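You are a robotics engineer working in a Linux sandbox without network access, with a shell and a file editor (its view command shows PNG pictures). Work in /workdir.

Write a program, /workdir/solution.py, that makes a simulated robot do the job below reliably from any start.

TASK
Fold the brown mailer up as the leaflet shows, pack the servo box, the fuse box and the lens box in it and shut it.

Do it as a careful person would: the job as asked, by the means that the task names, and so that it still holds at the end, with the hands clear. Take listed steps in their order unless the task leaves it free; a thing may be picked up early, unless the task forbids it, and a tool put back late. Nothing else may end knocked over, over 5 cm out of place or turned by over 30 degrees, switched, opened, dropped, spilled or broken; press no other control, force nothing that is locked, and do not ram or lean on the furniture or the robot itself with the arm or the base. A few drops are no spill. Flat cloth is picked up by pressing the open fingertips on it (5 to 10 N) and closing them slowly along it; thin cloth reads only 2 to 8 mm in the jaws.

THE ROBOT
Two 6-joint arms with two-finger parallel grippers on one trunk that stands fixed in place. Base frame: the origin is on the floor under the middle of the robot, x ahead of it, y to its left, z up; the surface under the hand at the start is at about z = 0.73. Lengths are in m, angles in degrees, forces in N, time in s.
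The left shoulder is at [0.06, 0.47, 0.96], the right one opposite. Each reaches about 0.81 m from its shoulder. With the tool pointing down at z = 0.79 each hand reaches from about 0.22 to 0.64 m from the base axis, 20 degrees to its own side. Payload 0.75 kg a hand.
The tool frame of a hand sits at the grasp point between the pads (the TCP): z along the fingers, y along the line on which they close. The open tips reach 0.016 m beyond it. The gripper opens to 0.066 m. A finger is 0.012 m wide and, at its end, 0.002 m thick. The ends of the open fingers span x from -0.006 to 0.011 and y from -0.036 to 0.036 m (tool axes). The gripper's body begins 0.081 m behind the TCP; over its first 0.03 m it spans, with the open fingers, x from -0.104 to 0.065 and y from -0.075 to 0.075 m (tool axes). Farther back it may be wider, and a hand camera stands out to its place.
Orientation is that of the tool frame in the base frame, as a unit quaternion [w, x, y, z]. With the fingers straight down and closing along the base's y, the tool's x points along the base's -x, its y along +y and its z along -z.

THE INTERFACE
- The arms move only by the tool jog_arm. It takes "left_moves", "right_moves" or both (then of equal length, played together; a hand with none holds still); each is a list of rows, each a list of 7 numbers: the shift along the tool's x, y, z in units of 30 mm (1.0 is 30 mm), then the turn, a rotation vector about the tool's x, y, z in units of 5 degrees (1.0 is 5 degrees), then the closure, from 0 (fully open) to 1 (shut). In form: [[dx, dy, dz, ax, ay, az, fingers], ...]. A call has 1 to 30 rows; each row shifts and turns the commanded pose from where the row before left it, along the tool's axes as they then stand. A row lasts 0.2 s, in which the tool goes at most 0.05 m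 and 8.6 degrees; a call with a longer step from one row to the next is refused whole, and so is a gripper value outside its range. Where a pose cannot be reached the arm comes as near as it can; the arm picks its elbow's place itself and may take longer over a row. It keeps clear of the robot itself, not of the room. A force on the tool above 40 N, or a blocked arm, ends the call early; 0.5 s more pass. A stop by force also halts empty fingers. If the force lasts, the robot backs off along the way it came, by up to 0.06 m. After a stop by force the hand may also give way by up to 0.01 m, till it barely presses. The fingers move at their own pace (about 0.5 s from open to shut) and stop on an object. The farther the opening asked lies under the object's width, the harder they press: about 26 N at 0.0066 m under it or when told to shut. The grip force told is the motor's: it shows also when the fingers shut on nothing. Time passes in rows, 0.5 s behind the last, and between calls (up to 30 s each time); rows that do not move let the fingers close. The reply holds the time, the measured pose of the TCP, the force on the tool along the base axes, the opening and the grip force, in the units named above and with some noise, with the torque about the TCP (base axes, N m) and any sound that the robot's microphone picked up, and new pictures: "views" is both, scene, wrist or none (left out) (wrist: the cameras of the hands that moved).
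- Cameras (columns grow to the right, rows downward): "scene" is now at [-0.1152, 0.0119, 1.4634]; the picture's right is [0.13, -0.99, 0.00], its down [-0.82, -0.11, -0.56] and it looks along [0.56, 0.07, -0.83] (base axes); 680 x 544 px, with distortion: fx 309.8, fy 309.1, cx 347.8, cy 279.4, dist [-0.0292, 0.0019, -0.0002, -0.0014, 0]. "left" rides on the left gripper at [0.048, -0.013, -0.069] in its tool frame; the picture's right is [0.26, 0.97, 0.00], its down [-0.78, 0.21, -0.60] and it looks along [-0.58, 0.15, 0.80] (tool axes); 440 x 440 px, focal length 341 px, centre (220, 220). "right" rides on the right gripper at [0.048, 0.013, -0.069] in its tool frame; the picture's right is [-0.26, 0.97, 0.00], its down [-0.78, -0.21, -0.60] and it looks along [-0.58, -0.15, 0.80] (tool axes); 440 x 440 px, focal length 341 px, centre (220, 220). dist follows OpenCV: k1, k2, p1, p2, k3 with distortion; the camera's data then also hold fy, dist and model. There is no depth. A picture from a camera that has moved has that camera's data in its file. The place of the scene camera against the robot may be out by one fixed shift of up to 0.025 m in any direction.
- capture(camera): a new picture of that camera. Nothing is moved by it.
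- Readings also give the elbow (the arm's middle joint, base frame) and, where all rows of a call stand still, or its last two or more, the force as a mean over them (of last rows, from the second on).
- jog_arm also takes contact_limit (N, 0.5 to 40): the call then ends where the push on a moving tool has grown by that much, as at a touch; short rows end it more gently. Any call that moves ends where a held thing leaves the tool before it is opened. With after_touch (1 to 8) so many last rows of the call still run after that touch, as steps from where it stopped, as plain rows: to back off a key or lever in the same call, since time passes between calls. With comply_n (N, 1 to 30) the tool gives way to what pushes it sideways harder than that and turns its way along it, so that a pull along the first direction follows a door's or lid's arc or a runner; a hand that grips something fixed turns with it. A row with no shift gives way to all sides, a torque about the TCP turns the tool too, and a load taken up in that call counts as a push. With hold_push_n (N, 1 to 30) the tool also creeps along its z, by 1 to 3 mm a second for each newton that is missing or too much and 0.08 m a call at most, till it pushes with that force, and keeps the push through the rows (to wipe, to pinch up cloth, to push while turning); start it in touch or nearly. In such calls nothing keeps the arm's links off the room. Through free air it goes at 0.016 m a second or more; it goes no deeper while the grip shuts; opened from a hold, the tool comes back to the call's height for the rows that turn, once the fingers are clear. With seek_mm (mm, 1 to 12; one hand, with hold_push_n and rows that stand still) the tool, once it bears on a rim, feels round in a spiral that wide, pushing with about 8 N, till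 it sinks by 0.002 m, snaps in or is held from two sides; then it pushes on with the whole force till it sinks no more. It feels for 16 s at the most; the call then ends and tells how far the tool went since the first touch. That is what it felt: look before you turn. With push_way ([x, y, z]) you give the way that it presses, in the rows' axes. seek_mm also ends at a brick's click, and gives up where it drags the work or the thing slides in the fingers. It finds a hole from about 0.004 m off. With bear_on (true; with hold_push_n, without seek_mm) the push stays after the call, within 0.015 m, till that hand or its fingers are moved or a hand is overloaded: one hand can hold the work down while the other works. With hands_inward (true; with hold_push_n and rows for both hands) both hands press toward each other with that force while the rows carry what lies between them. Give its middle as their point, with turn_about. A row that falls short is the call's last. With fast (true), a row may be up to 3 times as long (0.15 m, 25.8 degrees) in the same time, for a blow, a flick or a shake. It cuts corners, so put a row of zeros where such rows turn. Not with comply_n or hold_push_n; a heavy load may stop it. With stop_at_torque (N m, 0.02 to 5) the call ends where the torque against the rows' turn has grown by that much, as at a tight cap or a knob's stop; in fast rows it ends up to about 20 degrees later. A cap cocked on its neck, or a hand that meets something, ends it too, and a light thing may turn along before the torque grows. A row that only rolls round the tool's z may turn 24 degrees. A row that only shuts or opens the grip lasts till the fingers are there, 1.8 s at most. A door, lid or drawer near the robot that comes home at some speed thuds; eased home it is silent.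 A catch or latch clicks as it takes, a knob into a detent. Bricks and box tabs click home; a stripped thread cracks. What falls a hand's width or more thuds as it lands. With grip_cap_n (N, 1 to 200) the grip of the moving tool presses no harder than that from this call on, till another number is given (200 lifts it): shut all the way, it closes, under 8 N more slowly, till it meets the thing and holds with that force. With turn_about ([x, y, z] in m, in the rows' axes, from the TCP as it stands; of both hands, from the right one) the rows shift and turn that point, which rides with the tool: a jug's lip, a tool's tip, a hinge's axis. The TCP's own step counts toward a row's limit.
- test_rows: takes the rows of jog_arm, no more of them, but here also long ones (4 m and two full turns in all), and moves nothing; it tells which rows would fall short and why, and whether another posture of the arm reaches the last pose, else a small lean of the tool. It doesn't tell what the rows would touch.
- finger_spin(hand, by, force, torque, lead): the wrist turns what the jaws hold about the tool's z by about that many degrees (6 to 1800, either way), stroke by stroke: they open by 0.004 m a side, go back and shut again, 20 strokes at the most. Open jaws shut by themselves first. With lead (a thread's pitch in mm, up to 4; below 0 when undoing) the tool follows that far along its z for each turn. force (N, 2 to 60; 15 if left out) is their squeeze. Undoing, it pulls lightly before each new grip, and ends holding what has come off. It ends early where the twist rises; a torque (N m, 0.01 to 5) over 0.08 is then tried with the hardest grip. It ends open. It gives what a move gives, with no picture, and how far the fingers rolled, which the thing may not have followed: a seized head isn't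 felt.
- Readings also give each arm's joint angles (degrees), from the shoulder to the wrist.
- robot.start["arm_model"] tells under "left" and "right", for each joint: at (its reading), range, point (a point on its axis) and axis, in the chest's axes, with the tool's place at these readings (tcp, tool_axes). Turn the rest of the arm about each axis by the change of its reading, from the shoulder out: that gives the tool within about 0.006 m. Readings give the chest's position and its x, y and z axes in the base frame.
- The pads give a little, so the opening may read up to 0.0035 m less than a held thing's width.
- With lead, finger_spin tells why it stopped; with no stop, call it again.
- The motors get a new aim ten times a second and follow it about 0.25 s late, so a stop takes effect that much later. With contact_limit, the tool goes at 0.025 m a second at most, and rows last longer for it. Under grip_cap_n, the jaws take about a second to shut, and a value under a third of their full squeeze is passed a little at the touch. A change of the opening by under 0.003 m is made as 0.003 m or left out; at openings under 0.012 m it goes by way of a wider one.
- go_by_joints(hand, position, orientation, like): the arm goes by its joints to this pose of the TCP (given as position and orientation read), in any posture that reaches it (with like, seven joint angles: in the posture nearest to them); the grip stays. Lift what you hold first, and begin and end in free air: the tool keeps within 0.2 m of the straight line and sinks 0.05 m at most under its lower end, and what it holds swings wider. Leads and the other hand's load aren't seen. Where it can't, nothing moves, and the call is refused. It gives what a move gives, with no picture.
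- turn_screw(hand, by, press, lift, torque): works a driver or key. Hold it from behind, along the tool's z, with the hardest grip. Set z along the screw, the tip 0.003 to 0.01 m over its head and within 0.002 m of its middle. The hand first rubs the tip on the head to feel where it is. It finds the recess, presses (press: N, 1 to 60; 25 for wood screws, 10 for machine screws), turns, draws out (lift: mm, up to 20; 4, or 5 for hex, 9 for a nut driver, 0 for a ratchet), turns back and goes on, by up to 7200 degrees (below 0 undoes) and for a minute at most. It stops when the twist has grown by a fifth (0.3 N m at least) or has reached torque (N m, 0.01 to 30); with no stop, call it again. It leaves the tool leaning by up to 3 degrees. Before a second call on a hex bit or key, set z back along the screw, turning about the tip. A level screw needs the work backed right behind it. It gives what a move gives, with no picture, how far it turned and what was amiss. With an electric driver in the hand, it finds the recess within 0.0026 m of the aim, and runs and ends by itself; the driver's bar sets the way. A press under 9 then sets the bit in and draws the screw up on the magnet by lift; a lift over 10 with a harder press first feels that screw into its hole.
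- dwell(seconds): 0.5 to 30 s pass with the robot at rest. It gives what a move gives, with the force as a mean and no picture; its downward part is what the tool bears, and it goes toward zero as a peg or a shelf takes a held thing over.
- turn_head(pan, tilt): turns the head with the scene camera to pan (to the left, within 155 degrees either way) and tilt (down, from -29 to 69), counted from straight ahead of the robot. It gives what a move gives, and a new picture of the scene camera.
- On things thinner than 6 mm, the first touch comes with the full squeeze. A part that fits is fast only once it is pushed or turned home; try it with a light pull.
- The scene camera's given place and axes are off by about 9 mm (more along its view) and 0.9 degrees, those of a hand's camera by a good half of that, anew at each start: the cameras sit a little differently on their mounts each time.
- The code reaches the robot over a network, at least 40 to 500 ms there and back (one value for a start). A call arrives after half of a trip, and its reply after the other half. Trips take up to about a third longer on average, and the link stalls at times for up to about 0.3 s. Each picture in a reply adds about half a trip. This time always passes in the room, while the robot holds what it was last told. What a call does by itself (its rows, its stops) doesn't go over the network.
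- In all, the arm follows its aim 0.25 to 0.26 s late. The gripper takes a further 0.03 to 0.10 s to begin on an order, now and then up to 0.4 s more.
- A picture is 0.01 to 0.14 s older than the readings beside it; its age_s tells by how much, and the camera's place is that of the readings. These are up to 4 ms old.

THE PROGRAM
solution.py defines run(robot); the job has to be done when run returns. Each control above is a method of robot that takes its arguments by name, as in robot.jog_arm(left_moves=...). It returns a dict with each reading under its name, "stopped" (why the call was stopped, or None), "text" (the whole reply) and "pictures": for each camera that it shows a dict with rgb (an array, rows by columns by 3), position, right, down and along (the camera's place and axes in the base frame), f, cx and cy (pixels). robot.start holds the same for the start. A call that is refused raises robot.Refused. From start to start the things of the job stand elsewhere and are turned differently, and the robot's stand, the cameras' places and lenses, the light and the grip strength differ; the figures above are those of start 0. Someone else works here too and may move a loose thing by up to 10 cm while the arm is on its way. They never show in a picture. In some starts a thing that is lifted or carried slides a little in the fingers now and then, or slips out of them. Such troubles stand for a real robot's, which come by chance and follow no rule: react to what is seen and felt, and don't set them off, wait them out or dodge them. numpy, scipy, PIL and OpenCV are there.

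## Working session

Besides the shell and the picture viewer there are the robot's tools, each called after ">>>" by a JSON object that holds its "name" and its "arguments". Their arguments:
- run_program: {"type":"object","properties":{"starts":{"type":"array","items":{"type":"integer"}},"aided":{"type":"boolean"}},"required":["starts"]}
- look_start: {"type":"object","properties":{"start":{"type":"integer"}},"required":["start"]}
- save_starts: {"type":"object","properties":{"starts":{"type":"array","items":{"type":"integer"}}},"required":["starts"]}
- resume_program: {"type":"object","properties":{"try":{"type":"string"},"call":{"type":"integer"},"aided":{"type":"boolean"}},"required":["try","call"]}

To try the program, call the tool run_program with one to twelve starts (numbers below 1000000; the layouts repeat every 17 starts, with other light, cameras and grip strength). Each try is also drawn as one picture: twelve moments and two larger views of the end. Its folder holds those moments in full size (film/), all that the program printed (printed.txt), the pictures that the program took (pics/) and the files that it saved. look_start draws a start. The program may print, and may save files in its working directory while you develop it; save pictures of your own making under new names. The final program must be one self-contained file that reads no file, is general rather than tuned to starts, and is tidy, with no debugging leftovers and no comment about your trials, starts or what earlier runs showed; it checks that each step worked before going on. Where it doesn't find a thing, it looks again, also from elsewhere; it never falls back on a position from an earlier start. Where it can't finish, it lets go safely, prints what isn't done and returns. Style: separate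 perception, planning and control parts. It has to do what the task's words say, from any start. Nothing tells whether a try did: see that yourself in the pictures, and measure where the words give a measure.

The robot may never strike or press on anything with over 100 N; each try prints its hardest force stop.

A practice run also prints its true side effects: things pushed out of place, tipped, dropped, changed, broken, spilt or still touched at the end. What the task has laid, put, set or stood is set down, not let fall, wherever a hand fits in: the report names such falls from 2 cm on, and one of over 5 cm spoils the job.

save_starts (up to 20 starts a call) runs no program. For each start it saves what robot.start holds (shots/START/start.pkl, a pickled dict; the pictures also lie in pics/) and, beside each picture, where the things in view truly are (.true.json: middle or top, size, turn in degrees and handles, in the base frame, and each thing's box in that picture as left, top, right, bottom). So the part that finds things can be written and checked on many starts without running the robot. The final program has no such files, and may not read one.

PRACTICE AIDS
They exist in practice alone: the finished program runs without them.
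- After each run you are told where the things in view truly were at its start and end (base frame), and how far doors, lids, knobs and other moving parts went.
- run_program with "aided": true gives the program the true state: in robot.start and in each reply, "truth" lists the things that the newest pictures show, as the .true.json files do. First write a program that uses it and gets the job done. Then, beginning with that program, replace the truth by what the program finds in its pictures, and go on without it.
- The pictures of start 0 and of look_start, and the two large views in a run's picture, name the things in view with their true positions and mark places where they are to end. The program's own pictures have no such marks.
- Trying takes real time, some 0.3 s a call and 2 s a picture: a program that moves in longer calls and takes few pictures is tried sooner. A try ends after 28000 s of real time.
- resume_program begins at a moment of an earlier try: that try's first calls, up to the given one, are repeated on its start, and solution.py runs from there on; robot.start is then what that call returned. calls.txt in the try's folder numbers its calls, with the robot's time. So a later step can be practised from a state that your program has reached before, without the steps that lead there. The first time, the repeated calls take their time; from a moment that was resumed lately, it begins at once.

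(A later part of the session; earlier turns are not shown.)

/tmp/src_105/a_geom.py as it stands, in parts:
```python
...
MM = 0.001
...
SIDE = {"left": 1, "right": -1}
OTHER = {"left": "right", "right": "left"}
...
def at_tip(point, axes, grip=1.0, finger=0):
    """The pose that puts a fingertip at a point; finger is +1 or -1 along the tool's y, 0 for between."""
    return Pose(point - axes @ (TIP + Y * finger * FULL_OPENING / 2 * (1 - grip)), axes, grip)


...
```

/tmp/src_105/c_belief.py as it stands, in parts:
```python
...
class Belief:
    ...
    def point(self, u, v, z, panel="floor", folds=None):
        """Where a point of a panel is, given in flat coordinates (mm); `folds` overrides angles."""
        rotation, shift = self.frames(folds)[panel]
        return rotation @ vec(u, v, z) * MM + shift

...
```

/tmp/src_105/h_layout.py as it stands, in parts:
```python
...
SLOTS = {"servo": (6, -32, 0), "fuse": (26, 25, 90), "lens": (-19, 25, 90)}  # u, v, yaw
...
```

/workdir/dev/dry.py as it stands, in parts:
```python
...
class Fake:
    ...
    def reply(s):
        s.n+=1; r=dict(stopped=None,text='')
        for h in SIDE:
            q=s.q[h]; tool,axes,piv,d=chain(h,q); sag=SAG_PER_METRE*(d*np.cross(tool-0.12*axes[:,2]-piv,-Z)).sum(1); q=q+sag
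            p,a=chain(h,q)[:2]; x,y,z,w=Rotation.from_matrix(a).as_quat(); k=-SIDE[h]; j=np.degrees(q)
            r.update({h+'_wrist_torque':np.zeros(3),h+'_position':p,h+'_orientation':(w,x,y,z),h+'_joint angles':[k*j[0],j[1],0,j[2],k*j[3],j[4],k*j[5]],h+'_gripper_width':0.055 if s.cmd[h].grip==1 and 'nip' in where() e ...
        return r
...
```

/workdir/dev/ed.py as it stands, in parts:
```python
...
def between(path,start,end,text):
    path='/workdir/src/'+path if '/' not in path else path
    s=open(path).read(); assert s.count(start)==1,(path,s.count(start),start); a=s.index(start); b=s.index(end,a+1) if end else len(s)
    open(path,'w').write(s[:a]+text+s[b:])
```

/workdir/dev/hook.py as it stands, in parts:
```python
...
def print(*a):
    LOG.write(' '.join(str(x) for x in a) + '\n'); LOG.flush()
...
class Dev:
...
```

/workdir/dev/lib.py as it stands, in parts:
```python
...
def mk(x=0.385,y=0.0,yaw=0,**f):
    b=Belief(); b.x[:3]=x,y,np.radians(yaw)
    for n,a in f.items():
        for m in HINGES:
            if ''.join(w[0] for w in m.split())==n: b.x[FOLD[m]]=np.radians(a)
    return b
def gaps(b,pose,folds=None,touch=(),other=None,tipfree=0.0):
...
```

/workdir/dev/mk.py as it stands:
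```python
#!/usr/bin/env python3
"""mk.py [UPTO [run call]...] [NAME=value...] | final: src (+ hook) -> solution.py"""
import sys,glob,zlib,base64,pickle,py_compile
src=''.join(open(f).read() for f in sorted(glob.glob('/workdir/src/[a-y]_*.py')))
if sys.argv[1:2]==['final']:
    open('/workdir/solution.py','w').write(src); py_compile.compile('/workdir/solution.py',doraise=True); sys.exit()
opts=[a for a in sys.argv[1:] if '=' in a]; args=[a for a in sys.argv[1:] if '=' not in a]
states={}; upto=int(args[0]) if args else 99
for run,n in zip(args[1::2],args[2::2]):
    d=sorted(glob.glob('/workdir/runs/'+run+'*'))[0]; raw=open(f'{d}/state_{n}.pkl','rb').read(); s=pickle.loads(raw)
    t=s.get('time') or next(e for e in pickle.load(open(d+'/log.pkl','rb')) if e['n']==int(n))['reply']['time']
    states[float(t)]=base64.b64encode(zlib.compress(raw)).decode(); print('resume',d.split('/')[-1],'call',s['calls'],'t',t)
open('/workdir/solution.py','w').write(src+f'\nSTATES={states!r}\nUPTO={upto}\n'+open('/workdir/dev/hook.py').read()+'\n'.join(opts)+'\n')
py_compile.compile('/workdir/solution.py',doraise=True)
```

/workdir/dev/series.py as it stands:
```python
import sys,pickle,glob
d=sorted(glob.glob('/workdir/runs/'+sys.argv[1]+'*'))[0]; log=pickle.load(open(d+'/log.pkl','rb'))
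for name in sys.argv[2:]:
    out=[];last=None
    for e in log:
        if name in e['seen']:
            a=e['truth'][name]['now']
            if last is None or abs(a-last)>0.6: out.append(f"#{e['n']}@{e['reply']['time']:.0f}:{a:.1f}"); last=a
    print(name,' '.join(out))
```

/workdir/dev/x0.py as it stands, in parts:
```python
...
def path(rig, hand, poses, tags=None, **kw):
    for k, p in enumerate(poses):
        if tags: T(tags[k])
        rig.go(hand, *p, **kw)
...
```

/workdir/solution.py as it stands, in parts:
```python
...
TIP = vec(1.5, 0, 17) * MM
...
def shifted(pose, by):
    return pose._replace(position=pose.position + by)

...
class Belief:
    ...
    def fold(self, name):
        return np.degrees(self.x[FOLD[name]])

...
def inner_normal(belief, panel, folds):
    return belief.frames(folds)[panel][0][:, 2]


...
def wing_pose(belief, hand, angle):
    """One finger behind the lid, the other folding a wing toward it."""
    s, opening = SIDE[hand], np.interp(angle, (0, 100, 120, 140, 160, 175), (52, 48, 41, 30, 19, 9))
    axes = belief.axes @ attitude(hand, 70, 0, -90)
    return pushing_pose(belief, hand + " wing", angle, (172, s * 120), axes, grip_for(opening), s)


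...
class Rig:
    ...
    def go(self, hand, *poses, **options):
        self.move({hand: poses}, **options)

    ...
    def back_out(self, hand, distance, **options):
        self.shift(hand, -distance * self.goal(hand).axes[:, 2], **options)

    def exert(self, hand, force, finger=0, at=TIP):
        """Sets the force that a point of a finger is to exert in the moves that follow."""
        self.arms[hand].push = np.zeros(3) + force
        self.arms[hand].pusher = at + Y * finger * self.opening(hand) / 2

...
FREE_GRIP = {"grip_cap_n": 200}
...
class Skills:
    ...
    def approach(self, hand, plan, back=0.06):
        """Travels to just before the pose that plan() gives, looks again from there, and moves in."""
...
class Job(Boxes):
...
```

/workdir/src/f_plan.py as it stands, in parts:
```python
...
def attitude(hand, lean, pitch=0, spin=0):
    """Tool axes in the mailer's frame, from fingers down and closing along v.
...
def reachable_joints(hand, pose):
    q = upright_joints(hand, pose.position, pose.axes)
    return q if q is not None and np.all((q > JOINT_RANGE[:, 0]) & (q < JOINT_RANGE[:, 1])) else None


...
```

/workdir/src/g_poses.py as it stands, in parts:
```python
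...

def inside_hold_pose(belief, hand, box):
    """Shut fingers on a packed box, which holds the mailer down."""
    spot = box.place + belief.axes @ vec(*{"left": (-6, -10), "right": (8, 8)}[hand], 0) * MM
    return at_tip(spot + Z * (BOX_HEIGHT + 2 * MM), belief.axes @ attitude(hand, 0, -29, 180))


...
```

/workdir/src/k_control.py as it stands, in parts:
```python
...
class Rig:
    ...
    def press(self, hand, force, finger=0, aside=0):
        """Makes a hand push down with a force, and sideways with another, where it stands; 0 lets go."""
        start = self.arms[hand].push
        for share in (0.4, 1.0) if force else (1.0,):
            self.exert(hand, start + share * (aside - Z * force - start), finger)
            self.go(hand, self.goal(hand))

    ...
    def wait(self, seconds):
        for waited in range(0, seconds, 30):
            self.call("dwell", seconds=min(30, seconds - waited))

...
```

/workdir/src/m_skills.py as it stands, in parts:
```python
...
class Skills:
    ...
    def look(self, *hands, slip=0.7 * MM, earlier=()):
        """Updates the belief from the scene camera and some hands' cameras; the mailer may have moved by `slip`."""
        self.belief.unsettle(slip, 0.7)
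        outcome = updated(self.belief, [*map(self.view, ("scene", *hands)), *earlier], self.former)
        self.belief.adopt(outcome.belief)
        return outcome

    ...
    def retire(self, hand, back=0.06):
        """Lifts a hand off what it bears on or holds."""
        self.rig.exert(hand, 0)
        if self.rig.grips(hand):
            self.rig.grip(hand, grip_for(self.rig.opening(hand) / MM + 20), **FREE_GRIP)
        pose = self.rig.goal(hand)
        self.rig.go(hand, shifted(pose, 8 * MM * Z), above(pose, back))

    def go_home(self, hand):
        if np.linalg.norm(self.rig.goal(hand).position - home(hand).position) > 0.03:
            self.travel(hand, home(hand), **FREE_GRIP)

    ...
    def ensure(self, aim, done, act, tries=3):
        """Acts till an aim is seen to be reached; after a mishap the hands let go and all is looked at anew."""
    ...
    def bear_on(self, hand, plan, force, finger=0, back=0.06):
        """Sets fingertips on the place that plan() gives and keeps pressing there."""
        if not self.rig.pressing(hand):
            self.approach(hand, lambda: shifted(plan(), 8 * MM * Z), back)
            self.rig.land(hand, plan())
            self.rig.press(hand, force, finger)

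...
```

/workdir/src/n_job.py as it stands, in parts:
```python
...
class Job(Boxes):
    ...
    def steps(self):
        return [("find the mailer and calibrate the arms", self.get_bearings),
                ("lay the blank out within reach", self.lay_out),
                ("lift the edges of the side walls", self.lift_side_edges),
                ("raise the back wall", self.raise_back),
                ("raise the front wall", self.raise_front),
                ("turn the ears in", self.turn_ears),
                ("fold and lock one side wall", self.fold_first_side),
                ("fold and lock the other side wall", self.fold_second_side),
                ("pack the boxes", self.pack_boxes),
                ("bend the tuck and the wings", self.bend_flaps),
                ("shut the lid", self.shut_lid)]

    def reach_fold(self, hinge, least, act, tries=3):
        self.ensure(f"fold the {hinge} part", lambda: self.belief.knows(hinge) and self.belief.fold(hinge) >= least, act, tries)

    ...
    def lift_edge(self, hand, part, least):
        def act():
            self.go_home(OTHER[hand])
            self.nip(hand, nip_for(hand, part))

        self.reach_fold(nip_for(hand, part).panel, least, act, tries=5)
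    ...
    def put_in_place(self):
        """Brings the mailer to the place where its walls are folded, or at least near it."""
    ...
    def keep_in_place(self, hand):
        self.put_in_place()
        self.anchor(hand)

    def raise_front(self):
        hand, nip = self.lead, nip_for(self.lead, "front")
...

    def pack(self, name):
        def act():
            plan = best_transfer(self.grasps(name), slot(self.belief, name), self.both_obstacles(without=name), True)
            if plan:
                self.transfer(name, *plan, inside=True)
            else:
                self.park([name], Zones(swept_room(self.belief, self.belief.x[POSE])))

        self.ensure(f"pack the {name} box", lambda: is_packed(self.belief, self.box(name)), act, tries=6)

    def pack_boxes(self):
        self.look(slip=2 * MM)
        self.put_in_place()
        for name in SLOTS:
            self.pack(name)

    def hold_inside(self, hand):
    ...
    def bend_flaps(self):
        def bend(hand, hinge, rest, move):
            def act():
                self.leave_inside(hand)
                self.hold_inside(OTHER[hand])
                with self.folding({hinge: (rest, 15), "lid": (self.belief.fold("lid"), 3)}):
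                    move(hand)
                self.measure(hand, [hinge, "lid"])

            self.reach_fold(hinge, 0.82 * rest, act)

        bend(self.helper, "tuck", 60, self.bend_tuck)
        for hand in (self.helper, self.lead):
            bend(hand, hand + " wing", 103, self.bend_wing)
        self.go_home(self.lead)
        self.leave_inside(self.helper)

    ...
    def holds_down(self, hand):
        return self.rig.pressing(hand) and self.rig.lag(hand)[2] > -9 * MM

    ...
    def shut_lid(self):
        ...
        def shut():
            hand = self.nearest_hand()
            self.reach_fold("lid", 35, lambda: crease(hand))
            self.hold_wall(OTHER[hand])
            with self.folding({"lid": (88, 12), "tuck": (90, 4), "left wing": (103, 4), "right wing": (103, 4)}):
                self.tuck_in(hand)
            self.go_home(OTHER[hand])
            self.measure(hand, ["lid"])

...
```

```bash
cd /workdir; rm -rf /tmp/src_v2; cp -r src /tmp/src_v2
dev/E <<'X'
sub('g_poses.py','''def inside_hold_pose(belief, hand, box):''','''def wall_seat_pose(belief, hand):
    """The shut fingers' edge lying level across a side wall's top."""
    return at_tip(belief.point(-6, SIDE[hand] * 87, 64), belief.axes @ attitude(hand, -1, -22, 90), 0.94)


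def inside_hold_pose(belief, hand, box):''')
sub('n_job.py','''                ("pack the boxes", self.pack_boxes),
''','''                ("pack the boxes", self.pack_boxes),
''')
sub('n_job.py','''    def pack(self, name):
''','''    def seat_wall(self, hand):
        """Presses a locked side wall's top level."""
        def act():
            self.go_home(OTHER[hand])
            self.retire(hand)
            self.bear_on(hand, lambda: wall_seat_pose(self.belief, hand), 22, back=0.02)

        self.ensure(f"press the {hand} wall level", lambda: self.holds_down(hand), act)
        self.rig.wait(2)
        self.go_home(hand)

    def pack(self, name):
''')
sub('n_job.py','''        self.put_in_place()
        for name in SLOTS:''','''        self.put_in_place()
        for hand in (self.lead, self.helper):
            self.seat_wall(hand)
        for name in SLOTS:''')
sub('n_job.py','''            self.go_home(OTHER[hand])
            self.retire(hand)
            self.bear_on(hand, lambda: wall_seat_pose''','''            for each in (OTHER[hand], hand):
                self.go_home(each)
            self.bear_on(hand, lambda: wall_seat_pose''')
X
grep -h "^==" runs/105_start121/log.txt | tail -22 | cut -c1-150; grep -n "bend_wing" runs/105_start121/log.txt | cut -c1-200
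python3 - <<'X'
import sys; sys.path.insert(0,'/workdir/dev')
from lib import *
for y in (-0.03,0.015,0.06):
  for x in (0.36,0.40):
    b=mk(x,y,0,f=89,b=90,lo=90,lt=86,li=94,ro=90,rt=86,ri=94,lfe=90,lbe=90,rfe=90,rbe=90,lw=15,rw=15)
    for h in SIDE:
        p=wall_seat_pose(b,h); q=reachable_joints(h,p); g=gaps(b,p,tipfree=0.01)
        print(x,y,h,None if q is None else np.degrees(q).round(), {k:round(v*1000) for k,v in g.items() if v<0.04})
X
```

```text
== 378 t=840 STEP turn the ears in M378,-30,0 f=80 b=76 li=15
== 378 t=840 fold the right back ear part M378,-30,0 f=80 b=76 li=15
== 395 t=903 fold the right front ear part M378,-30,0 f=80 b=62 li=15 rw=2
== 410 t=960 fold the left back ear part M378,-30,-1 f=67 b=62 li=15 rfe=93 rbe=90
== 436 t=1039 fold the left front ear part M380,-29,-1 f=67 b=62 rfe=93 rbe=90 ri=19
== 452 t=1093 STEP fold and lock one side wall M380,-29,-1 f=68 b=62 lfe=97 lbe=92 rfe=93 rbe=90 ri=19
== 452 t=1093 lock the right wall M380,-29,-1 f=68 b=62 lfe=97 lbe=92 rfe=93 rbe=90 ri=19
== 553 t=1318 STEP fold and lock the other side wall M377,-23,-1 f=88 li=15 rfe=90 ro=90 rt=82
== 553 t=1318 lock the left wall M377,-23,-1 f=88 li=15 rfe=90 ro=90 rt=82
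== 562 t=1338 fold the left front ear part M377,-24,-2 f=88 b=88 lfe=97 rfe=90 rbe=90 ro=90 rt=83 ri=98
== 652 t=1534 STEP pack the boxes M378,-27,-2 f=89 rfe=90 ro=90 rt=84 ri=96
== 653 t=1534 pack the servo box M378,-27,-2 f=89 rfe=90 ro=90 rt=84 ri=96
== 667 t=1568 pack the fuse box M378,-27,-2 f=89 b=89 lt=85 li=95 rfe=90 ro=90 rt=84 ri=96
== 682 t=1611 pack the lens box M378,-27,-2 f=89 b=89 lo=90 lt=85 li=95 ro=90 rt=84 ri=96
== 698 t=1662 STEP bend the tuck and the wings M378,-27,-2 f=89 b=89 lo=90 lt=85 li=95 rfe=90 rt=84 ri=96
== 698 t=1662 fold the tuck part M378,-27,-2 f=89 b=89 lo=90 lt=85 li=95 rfe=90 rt=84 ri=96
== 724 t=1745 fold the left wing part M378,-27,-2 f=90 b=89 t=61 lo=90 lt=85 li=95 ro=90 rt=84 ri=96
== 743 t=1802 fold the right wing part M378,-27,-2 f=90 b=89 lfe=90 lo=90 lt=85 li=95 ro=90 rt=84 ri=96
== 778 t=1920 STEP shut the lid M377,-27,-2 f=90 b=90 t=61 lfe=90 lw=103 lo=90 lt=85 li=95 rw=103 rt=84
== 778 t=1920 fold the lid part M377,-27,-2 f=90 b=90 t=61 lfe=90 lw=103 lo=90 lt=85 li=95 rw=103 rt=84
== 778 t=1920 fold the lid part M377,-27,-2 f=90 b=90 t=61 lfe=90 lw=103 lo=90 lt=85 li=95 rw=103 rt=84
== 844 t=2082 END M378,-27,-2 f=90 b=91 l=92 t=88 rw=103 ro=90 rt=84 ri=96
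694:#725 bend_wing/approach/travel l:102,159,150 e-1,0,-0 F-9,2,3 w51.6/0 | M378,-27,-2 f=90 b=89 lo=90 lt=85 li=95 ro=90 rt=84 ri=96
695:#727 LOOK bend/bend_wing/approach left 1.9s dP6.0,0.4,0.6 
696:#728 bend/bend_wing/approach l:101,121,118 e-2,0,0 F-6,4,3 w51.6/0 | M378,-27,-2 f=90 b=89 lo=90 lt=85 li=95 ro=90 rt=84 ri=96
697:#729 bend/bend_wing l:62,113,115 e-5,-3,-2 F10,-3,-6 w51.2/0 | M378,-27,-2 f=90 b=91 l=8 lw=19 lo=90 lt=85 li=95 ro=90 rt=84 ri=96
698:#730 bend/bend_wing l:51,104,115 e-0,-1,-2 F9,1,-6 w51.3/0 | M378,-27,-2 f=90 b=91 l=8 lw=49 lo=90 lt=85 li=95 ro=90 rt=84 ri=96
699:#731 bend/bend_wing l:36,79,117 e-7,-6,-0 F-5,5,3 w48.4/0 | M378,-27,-2 f=90 b=91 t=61 lw=100 lo=90 lt=85 li=95 ro=90 rt=84 ri=96
700:#732 bend/bend_wing l:41,66,118 e-2,-3,1 F-7,6,3 w42.5/1 | M378,-27,-2 f=90 b=90 t=61 lw=120 lo=90 lt=85 li=95 ro=90 rt=84 ri=96
702:#733 bend/bend_wing l:45,53,117 e-1,-1,1 F-7,7,4 w30.0/1 | M378,-27,-2 f=90 b=90 t=61 lw=141 lo=90 lt=85 li=95 ro=90 rt=84 ri=96
704:#734 bend/bend_wing l:57,46,116 e0,1,-1 F-6,4,2 w7.8/20 | M378,-27,-2 f=90 b=89 l=-2 t=61 lw=172 lo=90 lt=85 li=95 ro=90 rt=84 ri=96
705:#735 bend/bend_wing/wait | M378,-27,-2 f=90 b=89 t=61 lw=172 lo=90 lt=85 li=95 ro=90 rt=84 ri=96
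707:#736 bend/bend_wing l:45,92,116 e-0,-1,-1 F7,-4,-4 w47.9/0 | M378,-27,-2 f=90 b=89 t=61 lw=103 lo=90 lt=85 li=95 ro=90 rt=84 ri=96
708:#737 bend/bend_wing/back_out l:46,131,130 e0,1,-0 F8,-4,-5 w47.9/0 | M378,-27,-2 f=90 b=89 lw=103 lo=90 lt=85 li=95 ro=90 rt=84 ri=96
724:#754 bend_wing/approach/travel r:102,-159,149 e-1,-1,-1 F-7,-1,3 w52.0/0 | M378,-27,-2 f=90 b=89 lfe=90 lw=103 lo=90 lt=85 li=95 rt=84 ri=96
725:#755 bend_wing/approach/travel r:103,-159,149 e-1,-1,-1 F-6,-1,3 w52.0/0 | M378,-27,-2 f=90 b=89 lfe=90 lw=103 lo=90 lt=85 li=95 rt=84 ri=96
726:#757 LOOK bend/bend_wing/approach right 1.9s dP7.5,1.1,0.2 
727:#758 bend/bend_wing/approach r:99,-121,115 e-3,-0,-2 F-7,-3,3 w52.0/0 | M378,-27,-2 f=90 b=89 lfe=90 lw=103 lo=90 lt=85 li=95 rt=84 ri=96
728:#759 bend/bend_wing r:61,-114,115 e-6,3,-2 F10,0,-6 w51.6/0 | M378,-27,-2 f=90 b=91 l=7 lfe=90 lw=103 lo=90 lt=85 li=95 rw=24 rt=84 ri=96
729:#760 bend/bend_wing r:46,-100,117 e-5,4,0 F7,-0,-5 w48.5/0 | M377,-27,-2 f=90 b=91 l=7 lfe=90 lw=103 lo=90 lt=85 li=95 rw=56 rt=84 ri=96
730:#761 bend/bend_wing r:36,-79,118 e-7,7,1 F-5,-5,1 w48.8/0 | M377,-27,-2 f=90 b=91 lfe=90 lo=90 lt=85 li=95 rw=96 ro=90 rt=84 ri=96
731:#762 bend/bend_wing r:39,-65,118 e-4,4,1 F-4,-5,3 w42.0/0 | M377,-27,-2 f=90 b=90 lfe=90 lo=90 lt=85 li=95 rw=117 ro=90 rt=84 ri=96
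733:#763 bend/bend_wing r:44,-53,117 e-2,2,-0 F-6,-5,3 w29.8/1 | M377,-27,-2 f=90 b=90 t=61 lfe=90 lo=90 lt=85 li=95 rw=138 rt=84 ri=96
735:#764 bend/bend_wing r:56,-44,115 e-1,-0,-1 F-4,-3,3 w7.2/21 | M377,-27,-2 f=90 b=89 t=61 lfe=90 lo=90 lt=85 li=95 rw=172 rt=84 ri=96
736:#765 bend/bend_wing/wait | M378,-27,-2 f=90 b=89 t=61 lfe=90 lo=90 lt=85 li=95 rw=172 rt=84 ri=96
738:#766 bend/bend_wing r:44,-92,118 e-1,1,1 F6,2,-5 w48.4/0 | M378,-27,-2 f=90 b=89 lfe=90 lo=90 lt=85 li=95 rw=103 ro=90 rt=84 ri=96
739:#767 bend/bend_wing/back_out r:42,-130,131 e-3,-0,0 F6,2,-5 w48.4/0 | M378,-27,-2 f=90 b=89 lfe=90 lw=103 lo=90 lt=85 li=95 rw=103 rt=84 ri=96
0.36 -0.03 left [-63.  36.  89.  27.  49.  10.] {'front': 32, 'lid': 24, 'tuck': 24, 'left front ear': 16, 'left back ear': 32, 'left wing': 24, 'left outer': 11, 'left top': 9, 'left inner': 9, 'right top': 39}
0.36 -0.03 right [ 59.  28. 104. -30.  41.  -9.] {'front': 32, 'lid': 24, 'tuck': 24, 'left top': 39, 'right front ear': 16, 'right back ear': 32, 'right wing': 24, 'right outer': 11, 'right top': 9, 'right inner': 9}
0.4 -0.03 left [-59.  39.  83.  26.  50.  16.] {'front': 32, 'lid': 24, 'tuck': 24, 'left front ear': 16, 'left back ear': 32, 'left wing': 24, 'left outer': 11, 'left top': 9, 'left inner': 9, 'right top': 39}
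0.4 -0.03 right [ 55.  31.  98. -28.  42. -15.] {'front': 32, 'lid': 24, 'tuck': 24, 'left top': 39, 'right front ear': 16, 'right back ear': 32, 'right wing': 24, 'right outer': 11, 'right top': 9, 'right inner': 9}
0.36 0.015 left [-60.  30. 101.  29.  43.   9.] {'front': 32, 'lid': 24, 'tuck': 24, 'left front ear': 16, 'left back ear': 32, 'left wing': 24, 'left outer': 11, 'left top': 9, 'left inner': 9, 'right top': 39}
0.36 0.015 right [ 62.  34.  93. -28.  47.  -9.] {'front': 32, 'lid': 24, 'tuck': 24, 'left top': 39, 'right front ear': 16, 'right back ear': 32, 'right wing': 24, 'right outer': 11, 'right top': 9, 'right inner': 9}
0.4 0.015 left [-56.  33.  95.  28.  44.  15.] {'front': 32, 'lid': 24, 'tuck': 24, 'left front ear': 16, 'left back ear': 32, 'left wing': 24, 'left outer': 11, 'left top': 9, 'left inner': 9, 'right top': 39}
0.4 0.015 right [ 58.  37.  87. -26.  48. -15.] {'front': 32, 'lid': 24, 'tuck': 24, 'left top': 39, 'right front ear': 16, 'right back ear': 32, 'right wing': 24, 'right outer': 11, 'right top': 9, 'right inner': 9}
0.36 0.06 left [-57.  25. 110.  32.  38.   8.] {'front': 32, 'lid': 24, 'tuck': 24, 'left front ear': 16, 'left back ear': 32, 'left wing': 24, 'left outer': 11, 'left top': 9, 'left inner': 9, 'right top': 39}
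0.36 0.06 right [ 65.  40.  81. -26.  53. -11.] {'front': 32, 'lid': 24, 'tuck': 24, 'left top': 39, 'right front ear': 16, 'right back ear': 32, 'right wing': 24, 'right outer': 11, 'right top': 9, 'right inner': 9}
0.4 0.06 left [-52.  28. 105.  30.  38.  15.] {'front': 32, 'lid': 24, 'tuck': 24, 'left front ear': 16, 'left back ear': 32, 'left wing': 24, 'left outer': 11, 'left top': 9, 'left inner': 9, 'right top': 39}
0.4 0.06 right [ 61.  44.  74. -24.  54. -16.] {'front': 32, 'lid': 24, 'tuck': 24, 'left top': 39, 'right front ear': 16, 'right back ear': 32, 'right wing': 24, 'right outer': 11, 'right top': 9, 'right inner': 9}
```

```bash
cd /workdir; python3 dev/mk.py 99 105_start121 652 RETRIES=8; cat >> solution.py <<'X'

def bend_wing(self, hand):
    rig, wing = self.rig, hand + " wing"
    def pose(angle): return wing_pose(self.belief, hand, angle)
    def normal(angle): return inner_normal(self.belief, wing, {wing: angle})
    self.approach(hand, lambda: shifted(pose(self.belief.fold(wing)), -0.01 * normal(self.belief.fold(wing))), 0.04)
    angles = [self.belief.fold(wing)] + [a for a in (30, 60, 90, 115, 140) if a > self.belief.fold(wing) + 5]
    for first, last in zip(angles, angles[1:]):
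        force = 3 * normal(last - 10) * ((0.3, 1, 0) if last > 120 else 1)
        rig.exert(hand, force, at=TIP + 0.025 * SIDE[hand] * Y)
        rig.go(hand, *map(pose, np.linspace(first, last, 5)[1:]), step=0.006)
    rig.exert(hand, 0)
    for k in range(2 if hand == 'left' else 1):
        rig.go(hand, *([pose(100), pose(120), pose(140)] if k else []), pose(160), pose(175)._replace(grip=1.0), hold=4, grip_cap_n=9)
        if hand == 'right': rig.wait(2)
        rig.go(hand, *map(pose, (160, 140, 120, 100, 70)), step=0.008, **FREE_GRIP)
        rig.wait(3)
        print('WING', hand, k, rig.reply['time'], Dev.truth[hand + ' lid wing']['now'])
    rig.back_out(hand, 0.04)
Job.bend_wing = bend_wing
X
```

```text
resume 105_start121 call 652 t 1534.5
```

>>> {"name": "resume_program", "arguments": {"try": "105_start121", "call": 652, "aided": true}}

```text
start 121: the program ran to its end; ended at 2138 s after 217 calls; force stops 0; side effects: none; picture: runs/109_start121/film.png
truly, at the start (base frame, m): brown mailer middle [0.318, -0.035, 0.731], turned -114.0 degrees; servo box middle [0.349, -0.276, 0.739], turned 32.0 degrees; brown mailer inside top [0.322, -0.036, 0.733], turned -114.0 degrees; fuse box middle [0.408, 0.239, 0.739], turned 119.0 degrees; lens box middle [0.269, 0.169, 0.739], turned 66.0 degrees; brown mailer right back ear middle [0.349, -0.174, 0.731], turned to 0.0 degrees (shut 90.0, open 0.0); brown mailer right outer wall middle [0.268, -0.147, 0.731], turned to -0.0 degrees (shut 90.0, open 0.0); brown mailer right wall top middle [0.255, -0.177, 0.731], turned to 0.0 degrees (shut 90.0, open 0.0); brown mailer back wall middle [0.397, -0.069, 0.731], turned to -0.0 degrees (shut 90.0, open 0.0); brown mailer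 right inner wall middle [0.242, -0.207, 0.731], turned to 0.0 degrees (shut 90.0, open 0.0); brown mailer left front ear middle [0.288, 0.105, 0.731], turned to -0.0 degrees (shut 90.0, open 0.0); brown mailer right lid wing middle [0.433, -0.199, 0.731], turned to 0.0 degrees (shut 90.0, open 0.0); brown mailer left wall top middle [0.382, 0.108, 0.731], turned to 0.0 degrees (shut 90.0, open 0.0); brown mailer left inner wall middle [0.395, 0.137, 0.731], turned to 0.0 degrees (shut 90.0, open 0.0); brown mailer left outer wall middle [0.368, 0.078, 0.731], turned to -0.0 degrees (shut 90.0, open 0.0); brown mailer lid middle [0.474, -0.104, 0.731], turned to -0.0 degrees (shut 90.0, open 0.0)
truly, at the end (base frame, m): brown mailer middle [0.377, -0.026, 0.731], turned -92.0 degrees; servo box middle [0.382, -0.061, 0.742], turned 179.0 degrees; brown mailer inside top [0.381, -0.026, 0.733], turned -92.0 degrees; fuse box middle [0.403, -0.006, 0.742], turned -95.0 degrees; lens box middle [0.362, -0.004, 0.742], turned 88.0 degrees; measuring glass middle [0.355, 0.38, 0.763], turned -70.0 degrees; hopper cover middle [0.25, 0.445, 0.742], turned -90.0 degrees; clamp knob middle [0.23, 0.565, 0.741], turned -90.0 degrees; swing arm middle [0.309, 0.562, 0.741], turned -96.0 degrees; glass cradle middle [0.46, 0.385, 0.742], turned -90.0 degrees; stand base middle [0.44, 0.555, 0.741], turned -90.0 degrees; brown mailer right wall top middle [0.375, -0.116, 0.79], turned to 91.5 degrees (shut 90.0, open 0.0); brown mailer right outer wall middle [0.375, -0.12, 0.761], turned to 89.5 degrees (shut 90.0, open 0.0); brown mailer right inner wall middle [0.375, -0.112, 0.761], turned to 87.8 degrees (shut 90.0, open 0.0); brown mailer right lid wing middle [0.376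, -0.106, 0.767], turned to 96.6 degrees (shut 90.0, open 0.0); brown mailer right back ear middle [0.406, -0.117, 0.759], turned to 89.5 degrees (shut 90.0, open 0.0)
truly, parts that move: brown mailer right back ear turns from 90 (shut) to 0 (open) degrees: 0 at the start, -1.2 to 152 on the way, 89.5 at the end; brown mailer right outer wall turns from 90 (shut) to 0 (open) degrees: -0 at the start, -0.2 to 90.6 on the way, 89.5 at the end; brown mailer right wall top turns from 90 (shut) to 0 (open) degrees: 0 at the start, -0.7 to 98.1 on the way, 91.5 at the end; brown mailer back wall turns from 90 (shut) to 0 (open) degrees: -0 at the start, -0.1 to 137.5 on the way, 90.9 at the end; brown mailer right inner wall turns from 90 (shut) to 0 (open) degrees: 0 at the start, 0 to 109.3 on the way, 87.8 at the end; brown mailer left front ear turns from 90 (shut) to 0 (open) degrees: -0 at the start, -2 to 162.6 on the way, 89.5 at the end; brown mailer right lid wing turns from 90 (shut) to 0 (open) degrees: 0 at the start, -23.6 to 172 on the way, 96.6 at the end; brown mailer left wall top turns from 90 (shut) to 0 (open) degrees: 0 at the start, -1.3 to 98.3 on the way, 93.8 at the end
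DONE
```

```bash
cd /workdir; grep "seat_wall\|WING\|RESULT\|near\|bend_wing" runs/109_start121/log.txt | cut -c1-200 | head -90; python3 dev/series.py 109 'left wall top' 'right wall top' 'left lid wing' 'right lid wing' 'lid'
```

```text
#656 LOOK seat_wall/bear_on/approach right 2.0s dP5.9,1.4,0.6 
#657 seat_wall/bear_on/approach r:-6,-88,74 e-0,-1,2 F0,1,3 w3.5/0 | M378,-27,-2 f=89 b=89 lt=85 li=95 rfe=90 ro=90 rt=84 ri=96
#658 seat_wall/bear_on/land r:-5,-86,65 e1,-0,1 F-2,-1,2 w3.5/0 | M378,-27,-2 f=89 b=89 lt=85 li=95 rfe=90 ro=90 rt=84 ri=96
#659 seat_wall/bear_on/press r:-6,-88,62 e-1,-2,-2 F4,3,10 w2.7/0 | M378,-27,-2 f=89 b=89 lt=85 li=95 rfe=90 ro=90 rt=84 ri=96
#660 seat_wall/bear_on/press r:-6,-89,61 e-1,-3,-3 F4,5,20 w1.8/0 | M378,-27,-2,t1 f=89 b=89 lt=85 li=95 rfe=90 ro=90 rt=91 ri=89
#661 seat_wall/wait | M378,-27,-2,t2 f=89 b=89 lt=85 li=95 rfe=90 ro=90 rt=93 ri=87
#663 seat_wall/go_home/travel r:-106,-377,213 e-0,1,-0 F5,2,1 w66.0/0 | M377,-30,-2 f=89 rfe=90 ro=90 rt=92 ri=87
#666 LOOK seat_wall/bear_on/approach left 1.9s dP6.9,2.9,0.3 l=2~1(-0)! 
#667 seat_wall/bear_on/approach l:-8,89,72 e-2,2,-0 F0,-0,2 w3.4/0 | M377,-30,-2 f=89 b=89 lfe=90 lo=90 lt=85 li=95 rt=92 ri=87
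#668 seat_wall/bear_on/land l:-5,86,64 e-1,1,0 F-5,8,2 w3.4/0 | M377,-30,-2 f=89 b=89 lfe=90 lo=90 lt=85 li=95 rt=92 ri=87
#669 seat_wall/bear_on/press l:-5,87,63 e-1,2,-1 F3,-3,9 w2.6/0 | M377,-30,-2,t1 f=89 b=89 lfe=90 lo=90 lt=85 li=95 rt=92 ri=87
#670 seat_wall/bear_on/press l:-6,89,61 e-1,4,-2 F3,-4,21 w1.9/0 | M377,-30,-2,t3 f=89 b=89 lfe=90 lo=90 lt=93 li=88 rt=92 ri=87
#671 seat_wall/wait | M377,-29,-2,t3 f=89 b=89 lfe=90 lo=90 lt=95 li=86 rt=92 ri=87
#673 seat_wall/go_home/travel l:-130,423,214 e-0,-0,1 F5,-3,1 w65.8/0 | M377,-25,-2 f=89 rfe=90 ro=90 rt=92 ri=87
#745 bend_wing/approach/travel l:102,157,152 e0,-1,1 F-7,2,3 w51.9/0 | M377,-25,-2 f=90 b=89 lo=90 lt=94 li=86 ro=90 rt=92 ri=87
#747 LOOK bend/bend_wing/approach left 1.9s dP6.1,0.9,0.6 
#748 bend/bend_wing/approach l:100,119,116 e-1,-2,-1 F-7,4,2 w51.9/0 | M377,-25,-2 f=90 b=89 t=61 lo=90 lt=94 li=86 ro=90 rt=92 ri=87
#749 bend/bend_wing l:62,114,116 e-4,-3,-1 F11,-3,-6 w51.4/0 | M377,-25,-2 f=90 b=91 l=8 t=61 lw=19 lo=90 lt=94 li=86 ro=90 rt=92 ri=87
#750 bend/bend_wing l:49,102,116 e-2,-2,-0 F10,0,-4 w51.6/0 | M377,-25,-2 f=90 b=91 l=8 t=61 lw=54 lo=90 lt=94 li=86 ro=90 rt=92 ri=87
#751 bend/bend_wing l:37,80,117 e-6,-5,1 F-5,5,3 w48.6/0 | M377,-25,-2 f=90 b=91 t=61 lw=99 lo=90 lt=94 li=86 ro=90 rt=92 ri=87
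#752 bend/bend_wing l:41,65,118 e-2,-4,1 F-6,6,2 w41.9/0 | M377,-25,-2 f=90 b=90 l=-2 t=61 lw=120 lo=90 lt=94 li=86 ro=90 rt=92 ri=87
   near l:lw=3
#753 bend/bend_wing l:44,53,117 e-1,-2,0 F-7,6,2 w29.7/0 | M377,-25,-2 f=90 b=90 t=61 lw=141 lo=90 lt=94 li=86 ro=90 rt=92 ri=87
   near l:lw=0
#754 bend/bend_wing l:58,45,115 e1,1,-2 F-9,6,4 w8.3/7 | M377,-25,-2 f=90 b=89 l=-3 t=61 lw=172 lo=90 lt=94 li=86 ro=90 rt=92 ri=87
   near l:lw=2
#755 bend/bend_wing l:46,98,117 e-1,-1,0 F7,-4,-5 w47.7/0 | M377,-25,-2 f=90 b=89 t=61 lw=88 lo=90 lt=94 li=86 ro=90 rt=92 ri=87
#756 bend/bend_wing/wait | M377,-25,-2 f=90 b=89 t=61 lw=88 lo=90 lt=94 li=86 ro=90 rt=92 ri=88
WING left 0 1821.5 88.2
   near l:lw=0
#757 bend/bend_wing l:57,44,115 e0,-0,-1 F-6,4,3 w16.1/1 | M377,-25,-2 f=90 b=89 l=-5 t=61 lw=164 lo=90 lt=94 li=86 ro=90 rt=92 ri=88
   near l:lw=2
#758 bend/bend_wing l:47,99,117 e0,0,0 F7,-5,-6 w48.4/0 | M377,-25,-2 f=90 b=89 t=61 lw=91 lo=90 lt=94 li=86 ro=90 rt=92 ri=88
#759 bend/bend_wing/wait | M377,-25,-2 f=90 b=89 t=61 lw=90 lo=90 lt=94 li=86 ro=90 rt=92 ri=88
WING left 1 1830.6 90.5
#760 bend/bend_wing/back_out l:48,138,132 e1,2,2 F7,-3,-5 w48.4/0 | M377,-25,-2 f=90 b=89 t=61 lw=90 lo=90 lt=94 li=86 ro=90 rt=92 ri=88
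#777 bend_wing/approach/travel r:102,-160,151 e-1,-1,0 F-6,-0,3 w52.0/0 | M377,-25,-2 f=90 b=89 lfe=90 lo=90 lt=94 li=86 ro=90 rt=92 ri=88
#778 bend_wing/approach/travel r:103,-160,151 e-0,-1,0 F-7,-0,2 w52.0/0 | M377,-25,-2 f=90 b=89 lfe=90 lo=90 lt=94 li=86 ro=90 rt=92 ri=88
#780 LOOK bend/bend_wing/approach right 1.8s dP7.3,1.5,0.4 
#781 bend/bend_wing/approach r:101,-120,118 e-1,1,1 F-6,-2,3 w52.0/0 | M377,-25,-2 f=90 b=89 lfe=90 lo=90 lt=94 li=86 ro=90 rt=92 ri=88
#782 bend/bend_wing r:62,-113,116 e-5,4,-1 F8,1,-6 w51.6/0 | M377,-25,-2 f=90 b=91 l=7 lfe=90 lo=90 lt=94 li=86 rw=23 ro=90 rt=92 ri=88
#783 bend/bend_wing r:48,-102,118 e-4,3,1 F8,-1,-6 w48.5/0 | M377,-25,-2 f=90 b=91 l=7 lfe=90 lo=90 lt=94 li=86 rw=53 ro=90 rt=92 ri=88
#784 bend/bend_wing r:38,-80,119 e-5,5,2 F-6,-4,2 w48.7/0 | M377,-25,-2 f=90 b=91 lfe=90 lo=90 lt=94 li=86 rw=96 ro=90 rt=92 ri=88
#785 bend/bend_wing r:41,-66,119 e-2,3,1 F-6,-5,3 w42.0/0 | M377,-25,-2 f=90 b=90 lfe=90 lo=90 lt=94 li=86 rw=116 ro=90 rt=92 ri=88
   near r:rw=4
#786 bend/bend_wing r:44,-52,118 e-2,3,0 F-5,-6,3 w30.5/0 | M377,-25,-2 f=90 b=90 t=61 lfe=90 lo=90 lt=94 li=86 rw=139 rt=92 ri=88
   near r:rw=-0
#787 bend/bend_wing r:56,-44,116 e-1,-0,-1 F-5,-3,4 w8.3/3 | M377,-25,-2 f=90 b=89 t=61 lfe=90 lo=90 lt=94 li=86 rw=172 rt=92 ri=88
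#788 bend/bend_wing/wait | M377,-25,-2 f=90 b=89 t=61 lfe=90 lo=90 lt=94 li=86 rw=172 rt=92 ri=88
   near r:rw=2
#789 bend/bend_wing r:47,-100,117 e-1,-1,0 F6,2,-6 w47.9/0 | M377,-25,-2 f=90 b=89 lfe=90 lo=90 lt=94 li=86 rw=97 ro=90 rt=92 ri=88
#790 bend/bend_wing/wait | M377,-25,-2 f=90 b=89 lfe=90 lo=90 lt=94 li=86 rw=97 ro=90 rt=92 ri=88
WING right 0 1915.7 96.8
#791 bend/bend_wing/back_out r:49,-139,131 e1,-2,0 F5,3,-5 w47.9/0 | M377,-25,-2 f=90 b=89 lfe=90 lo=90 lt=94 li=86 rw=97 ro=90 rt=92 ri=88
   near r:t=2
   near r:t=2
   near r:t=2
RESULT DONE t=2138 cpu=99 M377,-26,-2 b=91 rbe=90 rw=97 ro=90 rt=92 ri=88
left wall top #654@1540:84.6 #670@1568:92.8 #671@1571:95.0 #702@1654:93.8
right wall top #653@1534:83.7 #660@1547:91.3 #661@1550:93.1 #662@1552:92.0
left lid wing #662@1552:0.3 #749@1806:18.8 #750@1808:54.1 #751@1810:98.8 #752@1812:120.1 #753@1813:140.6 #754@1815:172.0 #755@1818:88.2 #757@1824:164.0 #758@1827:90.6
right lid wing #653@1534:1.5 #782@1898:22.7 #783@1899:53.4 #784@1901:95.6 #785@1903:115.5 #786@1904:138.7 #787@1906:172.0 #789@1912:96.8
lid #654@1540:-0.2 #734@1760:-0.9 #735@1763:-0.2 #749@1806:8.3 #750@1808:7.5 #751@1810:0.4 #752@1812:-2.1 #754@1815:-2.8 #755@1818:-1.4 #757@1824:-4.7 #758@1827:-1.4 #782@1898:7.2 #784@1901:0.8 #785@1903:-1.8 #787@1906:-1.0 #817@1989:14.8 #818@1991:26.5 #819@1993:40.2 #820@1994:55.5 #821@1996:70.1 #822@1997:80.6 #824@2011:49.5 #837@2054:52.1 #838@2056:52.9 #839@2057:53.8 #840@2058:54.8 #841@2060:55.6 #842@2061:56.6 #843@2062:58.9 #844@2063:63.8 #845@2064:67.7 #846@2066:72.8 #848@2070:89.9 #849@2071:91.5
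```

```bash
cd /workdir; dev/E <<'X'
between('n_job.py','    def seat_wall(self, hand):','    def pack(self, name):','''    def level_wall(self, hand):
        """Presses a locked side wall's top level; a slight push inward keeps the empty mailer from tipping."""
        def act():
            for each in (OTHER[hand], hand):
                self.go_home(each)
            self.bear_on(hand, lambda: wall_levelling_pose(self.belief, hand), 5, back=0.02)
            self.rig.press(hand, 20, aside=-3.5 * SIDE[hand] * self.belief.axes @ Y)
            self.rig.wait(1)

        self.ensure(f"press the {hand} wall level", lambda: self.holds_down(hand), act)
        self.retire(hand)
        self.look(hand, slip=2 * MM)

    def level_walls(self):
        self.look(slip=2 * MM)
        self.put_in_place()
        for hand in (self.lead, self.helper):
            self.level_wall(hand)

''')
sub('n_job.py','''        self.look(slip=2 * MM)
        self.put_in_place()
        for hand in (self.lead, self.helper):
            self.seat_wall(hand)
        for name in SLOTS:''','''        for name in SLOTS:''')
sub('n_job.py','''                ("pack the boxes", self.pack_boxes),
''','''                ("press the side walls level", self.level_walls),
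                ("pack the boxes", self.pack_boxes),
''')
sub('g_poses.py','def wall_seat_pose','def wall_levelling_pose')
sub('n_job.py','def bend(hand, hinge, rest, move):','def bend(hand, hinge, rest, move):')
sub('n_job.py','self.reach_fold(hinge, 0.82 * rest, act)','self.reach_fold(hinge, rest - 10, act)')
sub('n_job.py','bend(hand, hand + " wing", 103, self.bend_wing)','bend(hand, hand + " wing", 97, self.bend_wing)')
sub('n_job.py','"left wing": (103, 4), "right wing": (103, 4)','"left wing": (97, 4), "right wing": (97, 4)')
sub('n_job.py','''hold=4, grip_cap_n=9)
        rig.wait(10)''','''hold=4, grip_cap_n=9)
        rig.wait(2)''')
X
grep -n "def level_wall" -A32 src/n_job.py; grep -n "103\|OPEN_BOX" src/*.py | cut -c1-160; grep -h "LOOK bend/measure\|LOOK bend_flaps" runs/105_*/log.txt runs/109*/log.txt | cut -c1-140 | grep "w=\|t=" | head -40
```

```text
408:    def level_wall(self, hand):
409-        """Presses a locked side wall's top level; a slight push inward keeps the empty mailer from tipping."""
410-        def act():
411-            for each in (OTHER[hand], hand):
412-                self.go_home(each)
413-            self.bear_on(hand, lambda: wall_levelling_pose(self.belief, hand), 5, back=0.02)
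414-            self.rig.press(hand, 20, aside=-3.5 * SIDE[hand] * self.belief.axes @ Y)
415-            self.rig.wait(1)
416-
417-        self.ensure(f"press the {hand} wall level", lambda: self.holds_down(hand), act)
418-        self.retire(hand)
419-        self.look(hand, slip=2 * MM)
420-
421:    def level_walls(self):
422-        self.look(slip=2 * MM)
423-        self.put_in_place()
424-        for hand in (self.lead, self.helper):
425-            self.level_wall(hand)
426-
427-    def pack(self, name):
428-        def act():
429-            plan = best_transfer(self.grasps(name), slot(self.belief, name), self.both_obstacles(without=name), True)
430-            if plan:
431-                self.transfer(name, *plan, inside=True)
432-            else:
433-                self.park([name], Zones(swept_room(self.belief, self.belief.x[POSE])))
434-
435-        self.ensure(f"pack the {name} box", lambda: is_packed(self.belief, self.box(name)), act, tries=6)
436-
437-    def pack_boxes(self):
438-        for name in SLOTS:
439-            self.pack(name)
440-
441-    def hold_inside(self, hand):
442-        """Holds the mailer down by the packed box on the hand's side."""
443-        def pose():
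444-            return inside_hold_pose(self.belief, hand, self.boxes["fuse" if hand == "left" else "servo"])
445-
446-        if not self.rig.pressing(hand):
447-            self.go_home(OTHER[hand])
448-            self.travel(hand, shifted(pose(), 8 * MM * Z - 0.085 * pose().axes[:, 2]))
449-            self.rig.go(hand, shifted(pose(), 8 * MM * Z))
450-            self.rig.land(hand, pose())
451-            self.rig.press(hand, 15)
452-
453-    def leave_inside(self, hand):
src/h_layout.py:109:OPEN_BOX = {"front": 90, "back": 90, **{f"{side} {part}": 90 for side in SIDE
src/k_control.py:9:JOINT_ENDS = np.radians([(-174.5, -103.5, 2.5, -174.5, -104.5, -174.5), (174.5, 69.5, 177.5, 174.5, 125.5, 174.5)])
src/m_skills.py:381:        packing = supposed(self.belief, work_places(self.bay)[1], OPEN_BOX) if later else self.belief
#721 LOOK bend/measure left 5.2s dP8.2,0.5,0.8 rw=4~1(1)! 
#707 LOOK bend/measure left 3.9s dP2.5,1.0,-0.2 lw=119~4(103)! FALSE 
#689 LOOK bend/measure right 7.1s dP12.0,4.2,0.6 lw=5~1(2)! 
#644 LOOK bend/measure left 5.5s dP1.6,-1.1,0.6 rw=4~1(2)! 
#663 LOOK bend/measure left 4.0s dP-0.6,-0.2,-0.0 lw=108~2(103)! FALSE 
#725 LOOK bend/measure left 4.8s dP-4.8,-0.1,-0.2 lw=117~4(103)! FALSE 
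#728 LOOK bend/measure left 6.1s dP-6.0,-0.7,-0.0 lw=117~1(103)! FALSE 
#706 LOOK bend/measure left 4.0s dP7.3,3.2,0.6 lw=97~1(103)! FALSE 
#763 LOOK bend/measure left 4.0s dP9.9,0.4,0.7 t=58~1(61)! 
```

```bash
cd /workdir; dev/E <<'X'
sub('n_job.py','''    def level_walls(self):
        self.look(slip=2 * MM)
        self.put_in_place()
        for hand in (self.lead, self.helper):
            self.level_wall(hand)
''','''    def level_walls(self):
        self.look(slip=2 * MM)
        self.put_in_place()
        for hand in (self.lead, self.helper):
            try:
                self.level_wall(hand)
            except Failure:
                print(f"The {hand} wall is locked, but its top may not lie quite level.")
''')
X
python3 dev/mk.py 99 105_start121 652 RETRIES=8
```

```text
resume 105_start121 call 652 t 1534.5
```

>>> {"name": "resume_program", "arguments": {"try": "105_start121", "call": 652, "aided": true}}

```text
start 121: the program ran to its end; ended at 2097 s after 216 calls; force stops 0; side effects: none; picture: runs/110_start121/film.png
truly, at the start (base frame, m): brown mailer middle [0.318, -0.035, 0.731], turned -114.0 degrees; servo box middle [0.349, -0.276, 0.739], turned 32.0 degrees; brown mailer inside top [0.322, -0.036, 0.733], turned -114.0 degrees; fuse box middle [0.408, 0.239, 0.739], turned 119.0 degrees; lens box middle [0.269, 0.169, 0.739], turned 66.0 degrees; brown mailer right back ear middle [0.349, -0.174, 0.731], turned to 0.0 degrees (shut 90.0, open 0.0); brown mailer right outer wall middle [0.268, -0.147, 0.731], turned to -0.0 degrees (shut 90.0, open 0.0); brown mailer right wall top middle [0.255, -0.177, 0.731], turned to 0.0 degrees (shut 90.0, open 0.0); brown mailer back wall middle [0.397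, -0.069, 0.731], turned to -0.0 degrees (shut 90.0, open 0.0); brown mailer right inner wall middle [0.242, -0.207, 0.731], turned to 0.0 degrees (shut 90.0, open 0.0); brown mailer left front ear middle [0.288, 0.105, 0.731], turned to -0.0 degrees (shut 90.0, open 0.0); brown mailer right lid wing middle [0.433, -0.199, 0.731], turned to 0.0 degrees (shut 90.0, open 0.0); brown mailer left wall top middle [0.382, 0.108, 0.731], turned to 0.0 degrees (shut 90.0, open 0.0); brown mailer left inner wall middle [0.395, 0.137, 0.731], turned to 0.0 degrees (shut 90.0, open 0.0); brown mailer left outer wall middle [0.368, 0.078, 0.731], turned to -0.0 degrees (shut 90.0, open 0.0); brown mailer lid middle [0.474, -0.104, 0.731], turned to -0.0 degrees (shut 90.0, open 0.0)
truly, at the end (base frame, m): brown mailer middle [0.376, -0.03, 0.731], turned -92.0 degrees; servo box middle [0.381, -0.062, 0.742], turned -180.0 degrees; brown mailer inside top [0.38, -0.03, 0.733], turned -92.0 degrees; fuse box middle [0.402, -0.003, 0.742], turned -93.0 degrees; lens box middle [0.361, -0.004, 0.742], turned -92.0 degrees; measuring glass middle [0.355, 0.38, 0.763], turned -70.0 degrees; hopper cover middle [0.25, 0.445, 0.742], turned -90.0 degrees; clamp knob middle [0.23, 0.565, 0.741], turned -90.0 degrees; swing arm middle [0.309, 0.562, 0.741], turned -96.0 degrees; glass cradle middle [0.46, 0.385, 0.742], turned -90.0 degrees; stand base middle [0.44, 0.555, 0.741], turned -90.0 degrees; brown mailer right wall top middle [0.373, -0.12, 0.791], turned to 88.7 degrees (shut 90.0, open 0.0); brown mailer right outer wall middle [0.373, -0.124, 0.761], turned to 89.5 degrees (shut 90.0, open 0.0); brown mailer right inner wall middle [0.374, -0.116, 0.762], turned to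 90.6 degrees (shut 90.0, open 0.0); brown mailer right lid wing middle [0.374, -0.11, 0.767], turned to 96.4 degrees (shut 90.0, open 0.0); brown mailer right back ear middle [0.405, -0.121, 0.759], turned to 89.5 degrees (shut 90.0, open 0.0)
truly, parts that move: brown mailer right back ear turns from 90 (shut) to 0 (open) degrees: 0 at the start, 0 to 89.5 on the way, 89.5 at the end; brown mailer right outer wall turns from 90 (shut) to 0 (open) degrees: -0 at the start, -0 to 90.5 on the way, 89.5 at the end; brown mailer right wall top turns from 90 (shut) to 0 (open) degrees: 0 at the start, 0 to 90 on the way, 88.7 at the end; brown mailer back wall turns from 90 (shut) to 0 (open) degrees: -0 at the start, -0 to 91.3 on the way, 90.9 at the end; brown mailer right inner wall turns from 90 (shut) to 0 (open) degrees: 0 at the start, 0 to 95.5 on the way, 90.6 at the end; brown mailer left front ear turns from 90 (shut) to 0 (open) degrees: -0 at the start, -0 to 90.1 on the way, 89.5 at the end; brown mailer right lid wing turns from 90 (shut) to 0 (open) degrees: 0 at the start, 0 to 172 on the way, 96.4 at the end; brown mailer left wall top turns from 90 (shut) to 0 (open) degrees: 0 at the start, 0 to 90.7 on the way, 90 at the end
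DONE
```

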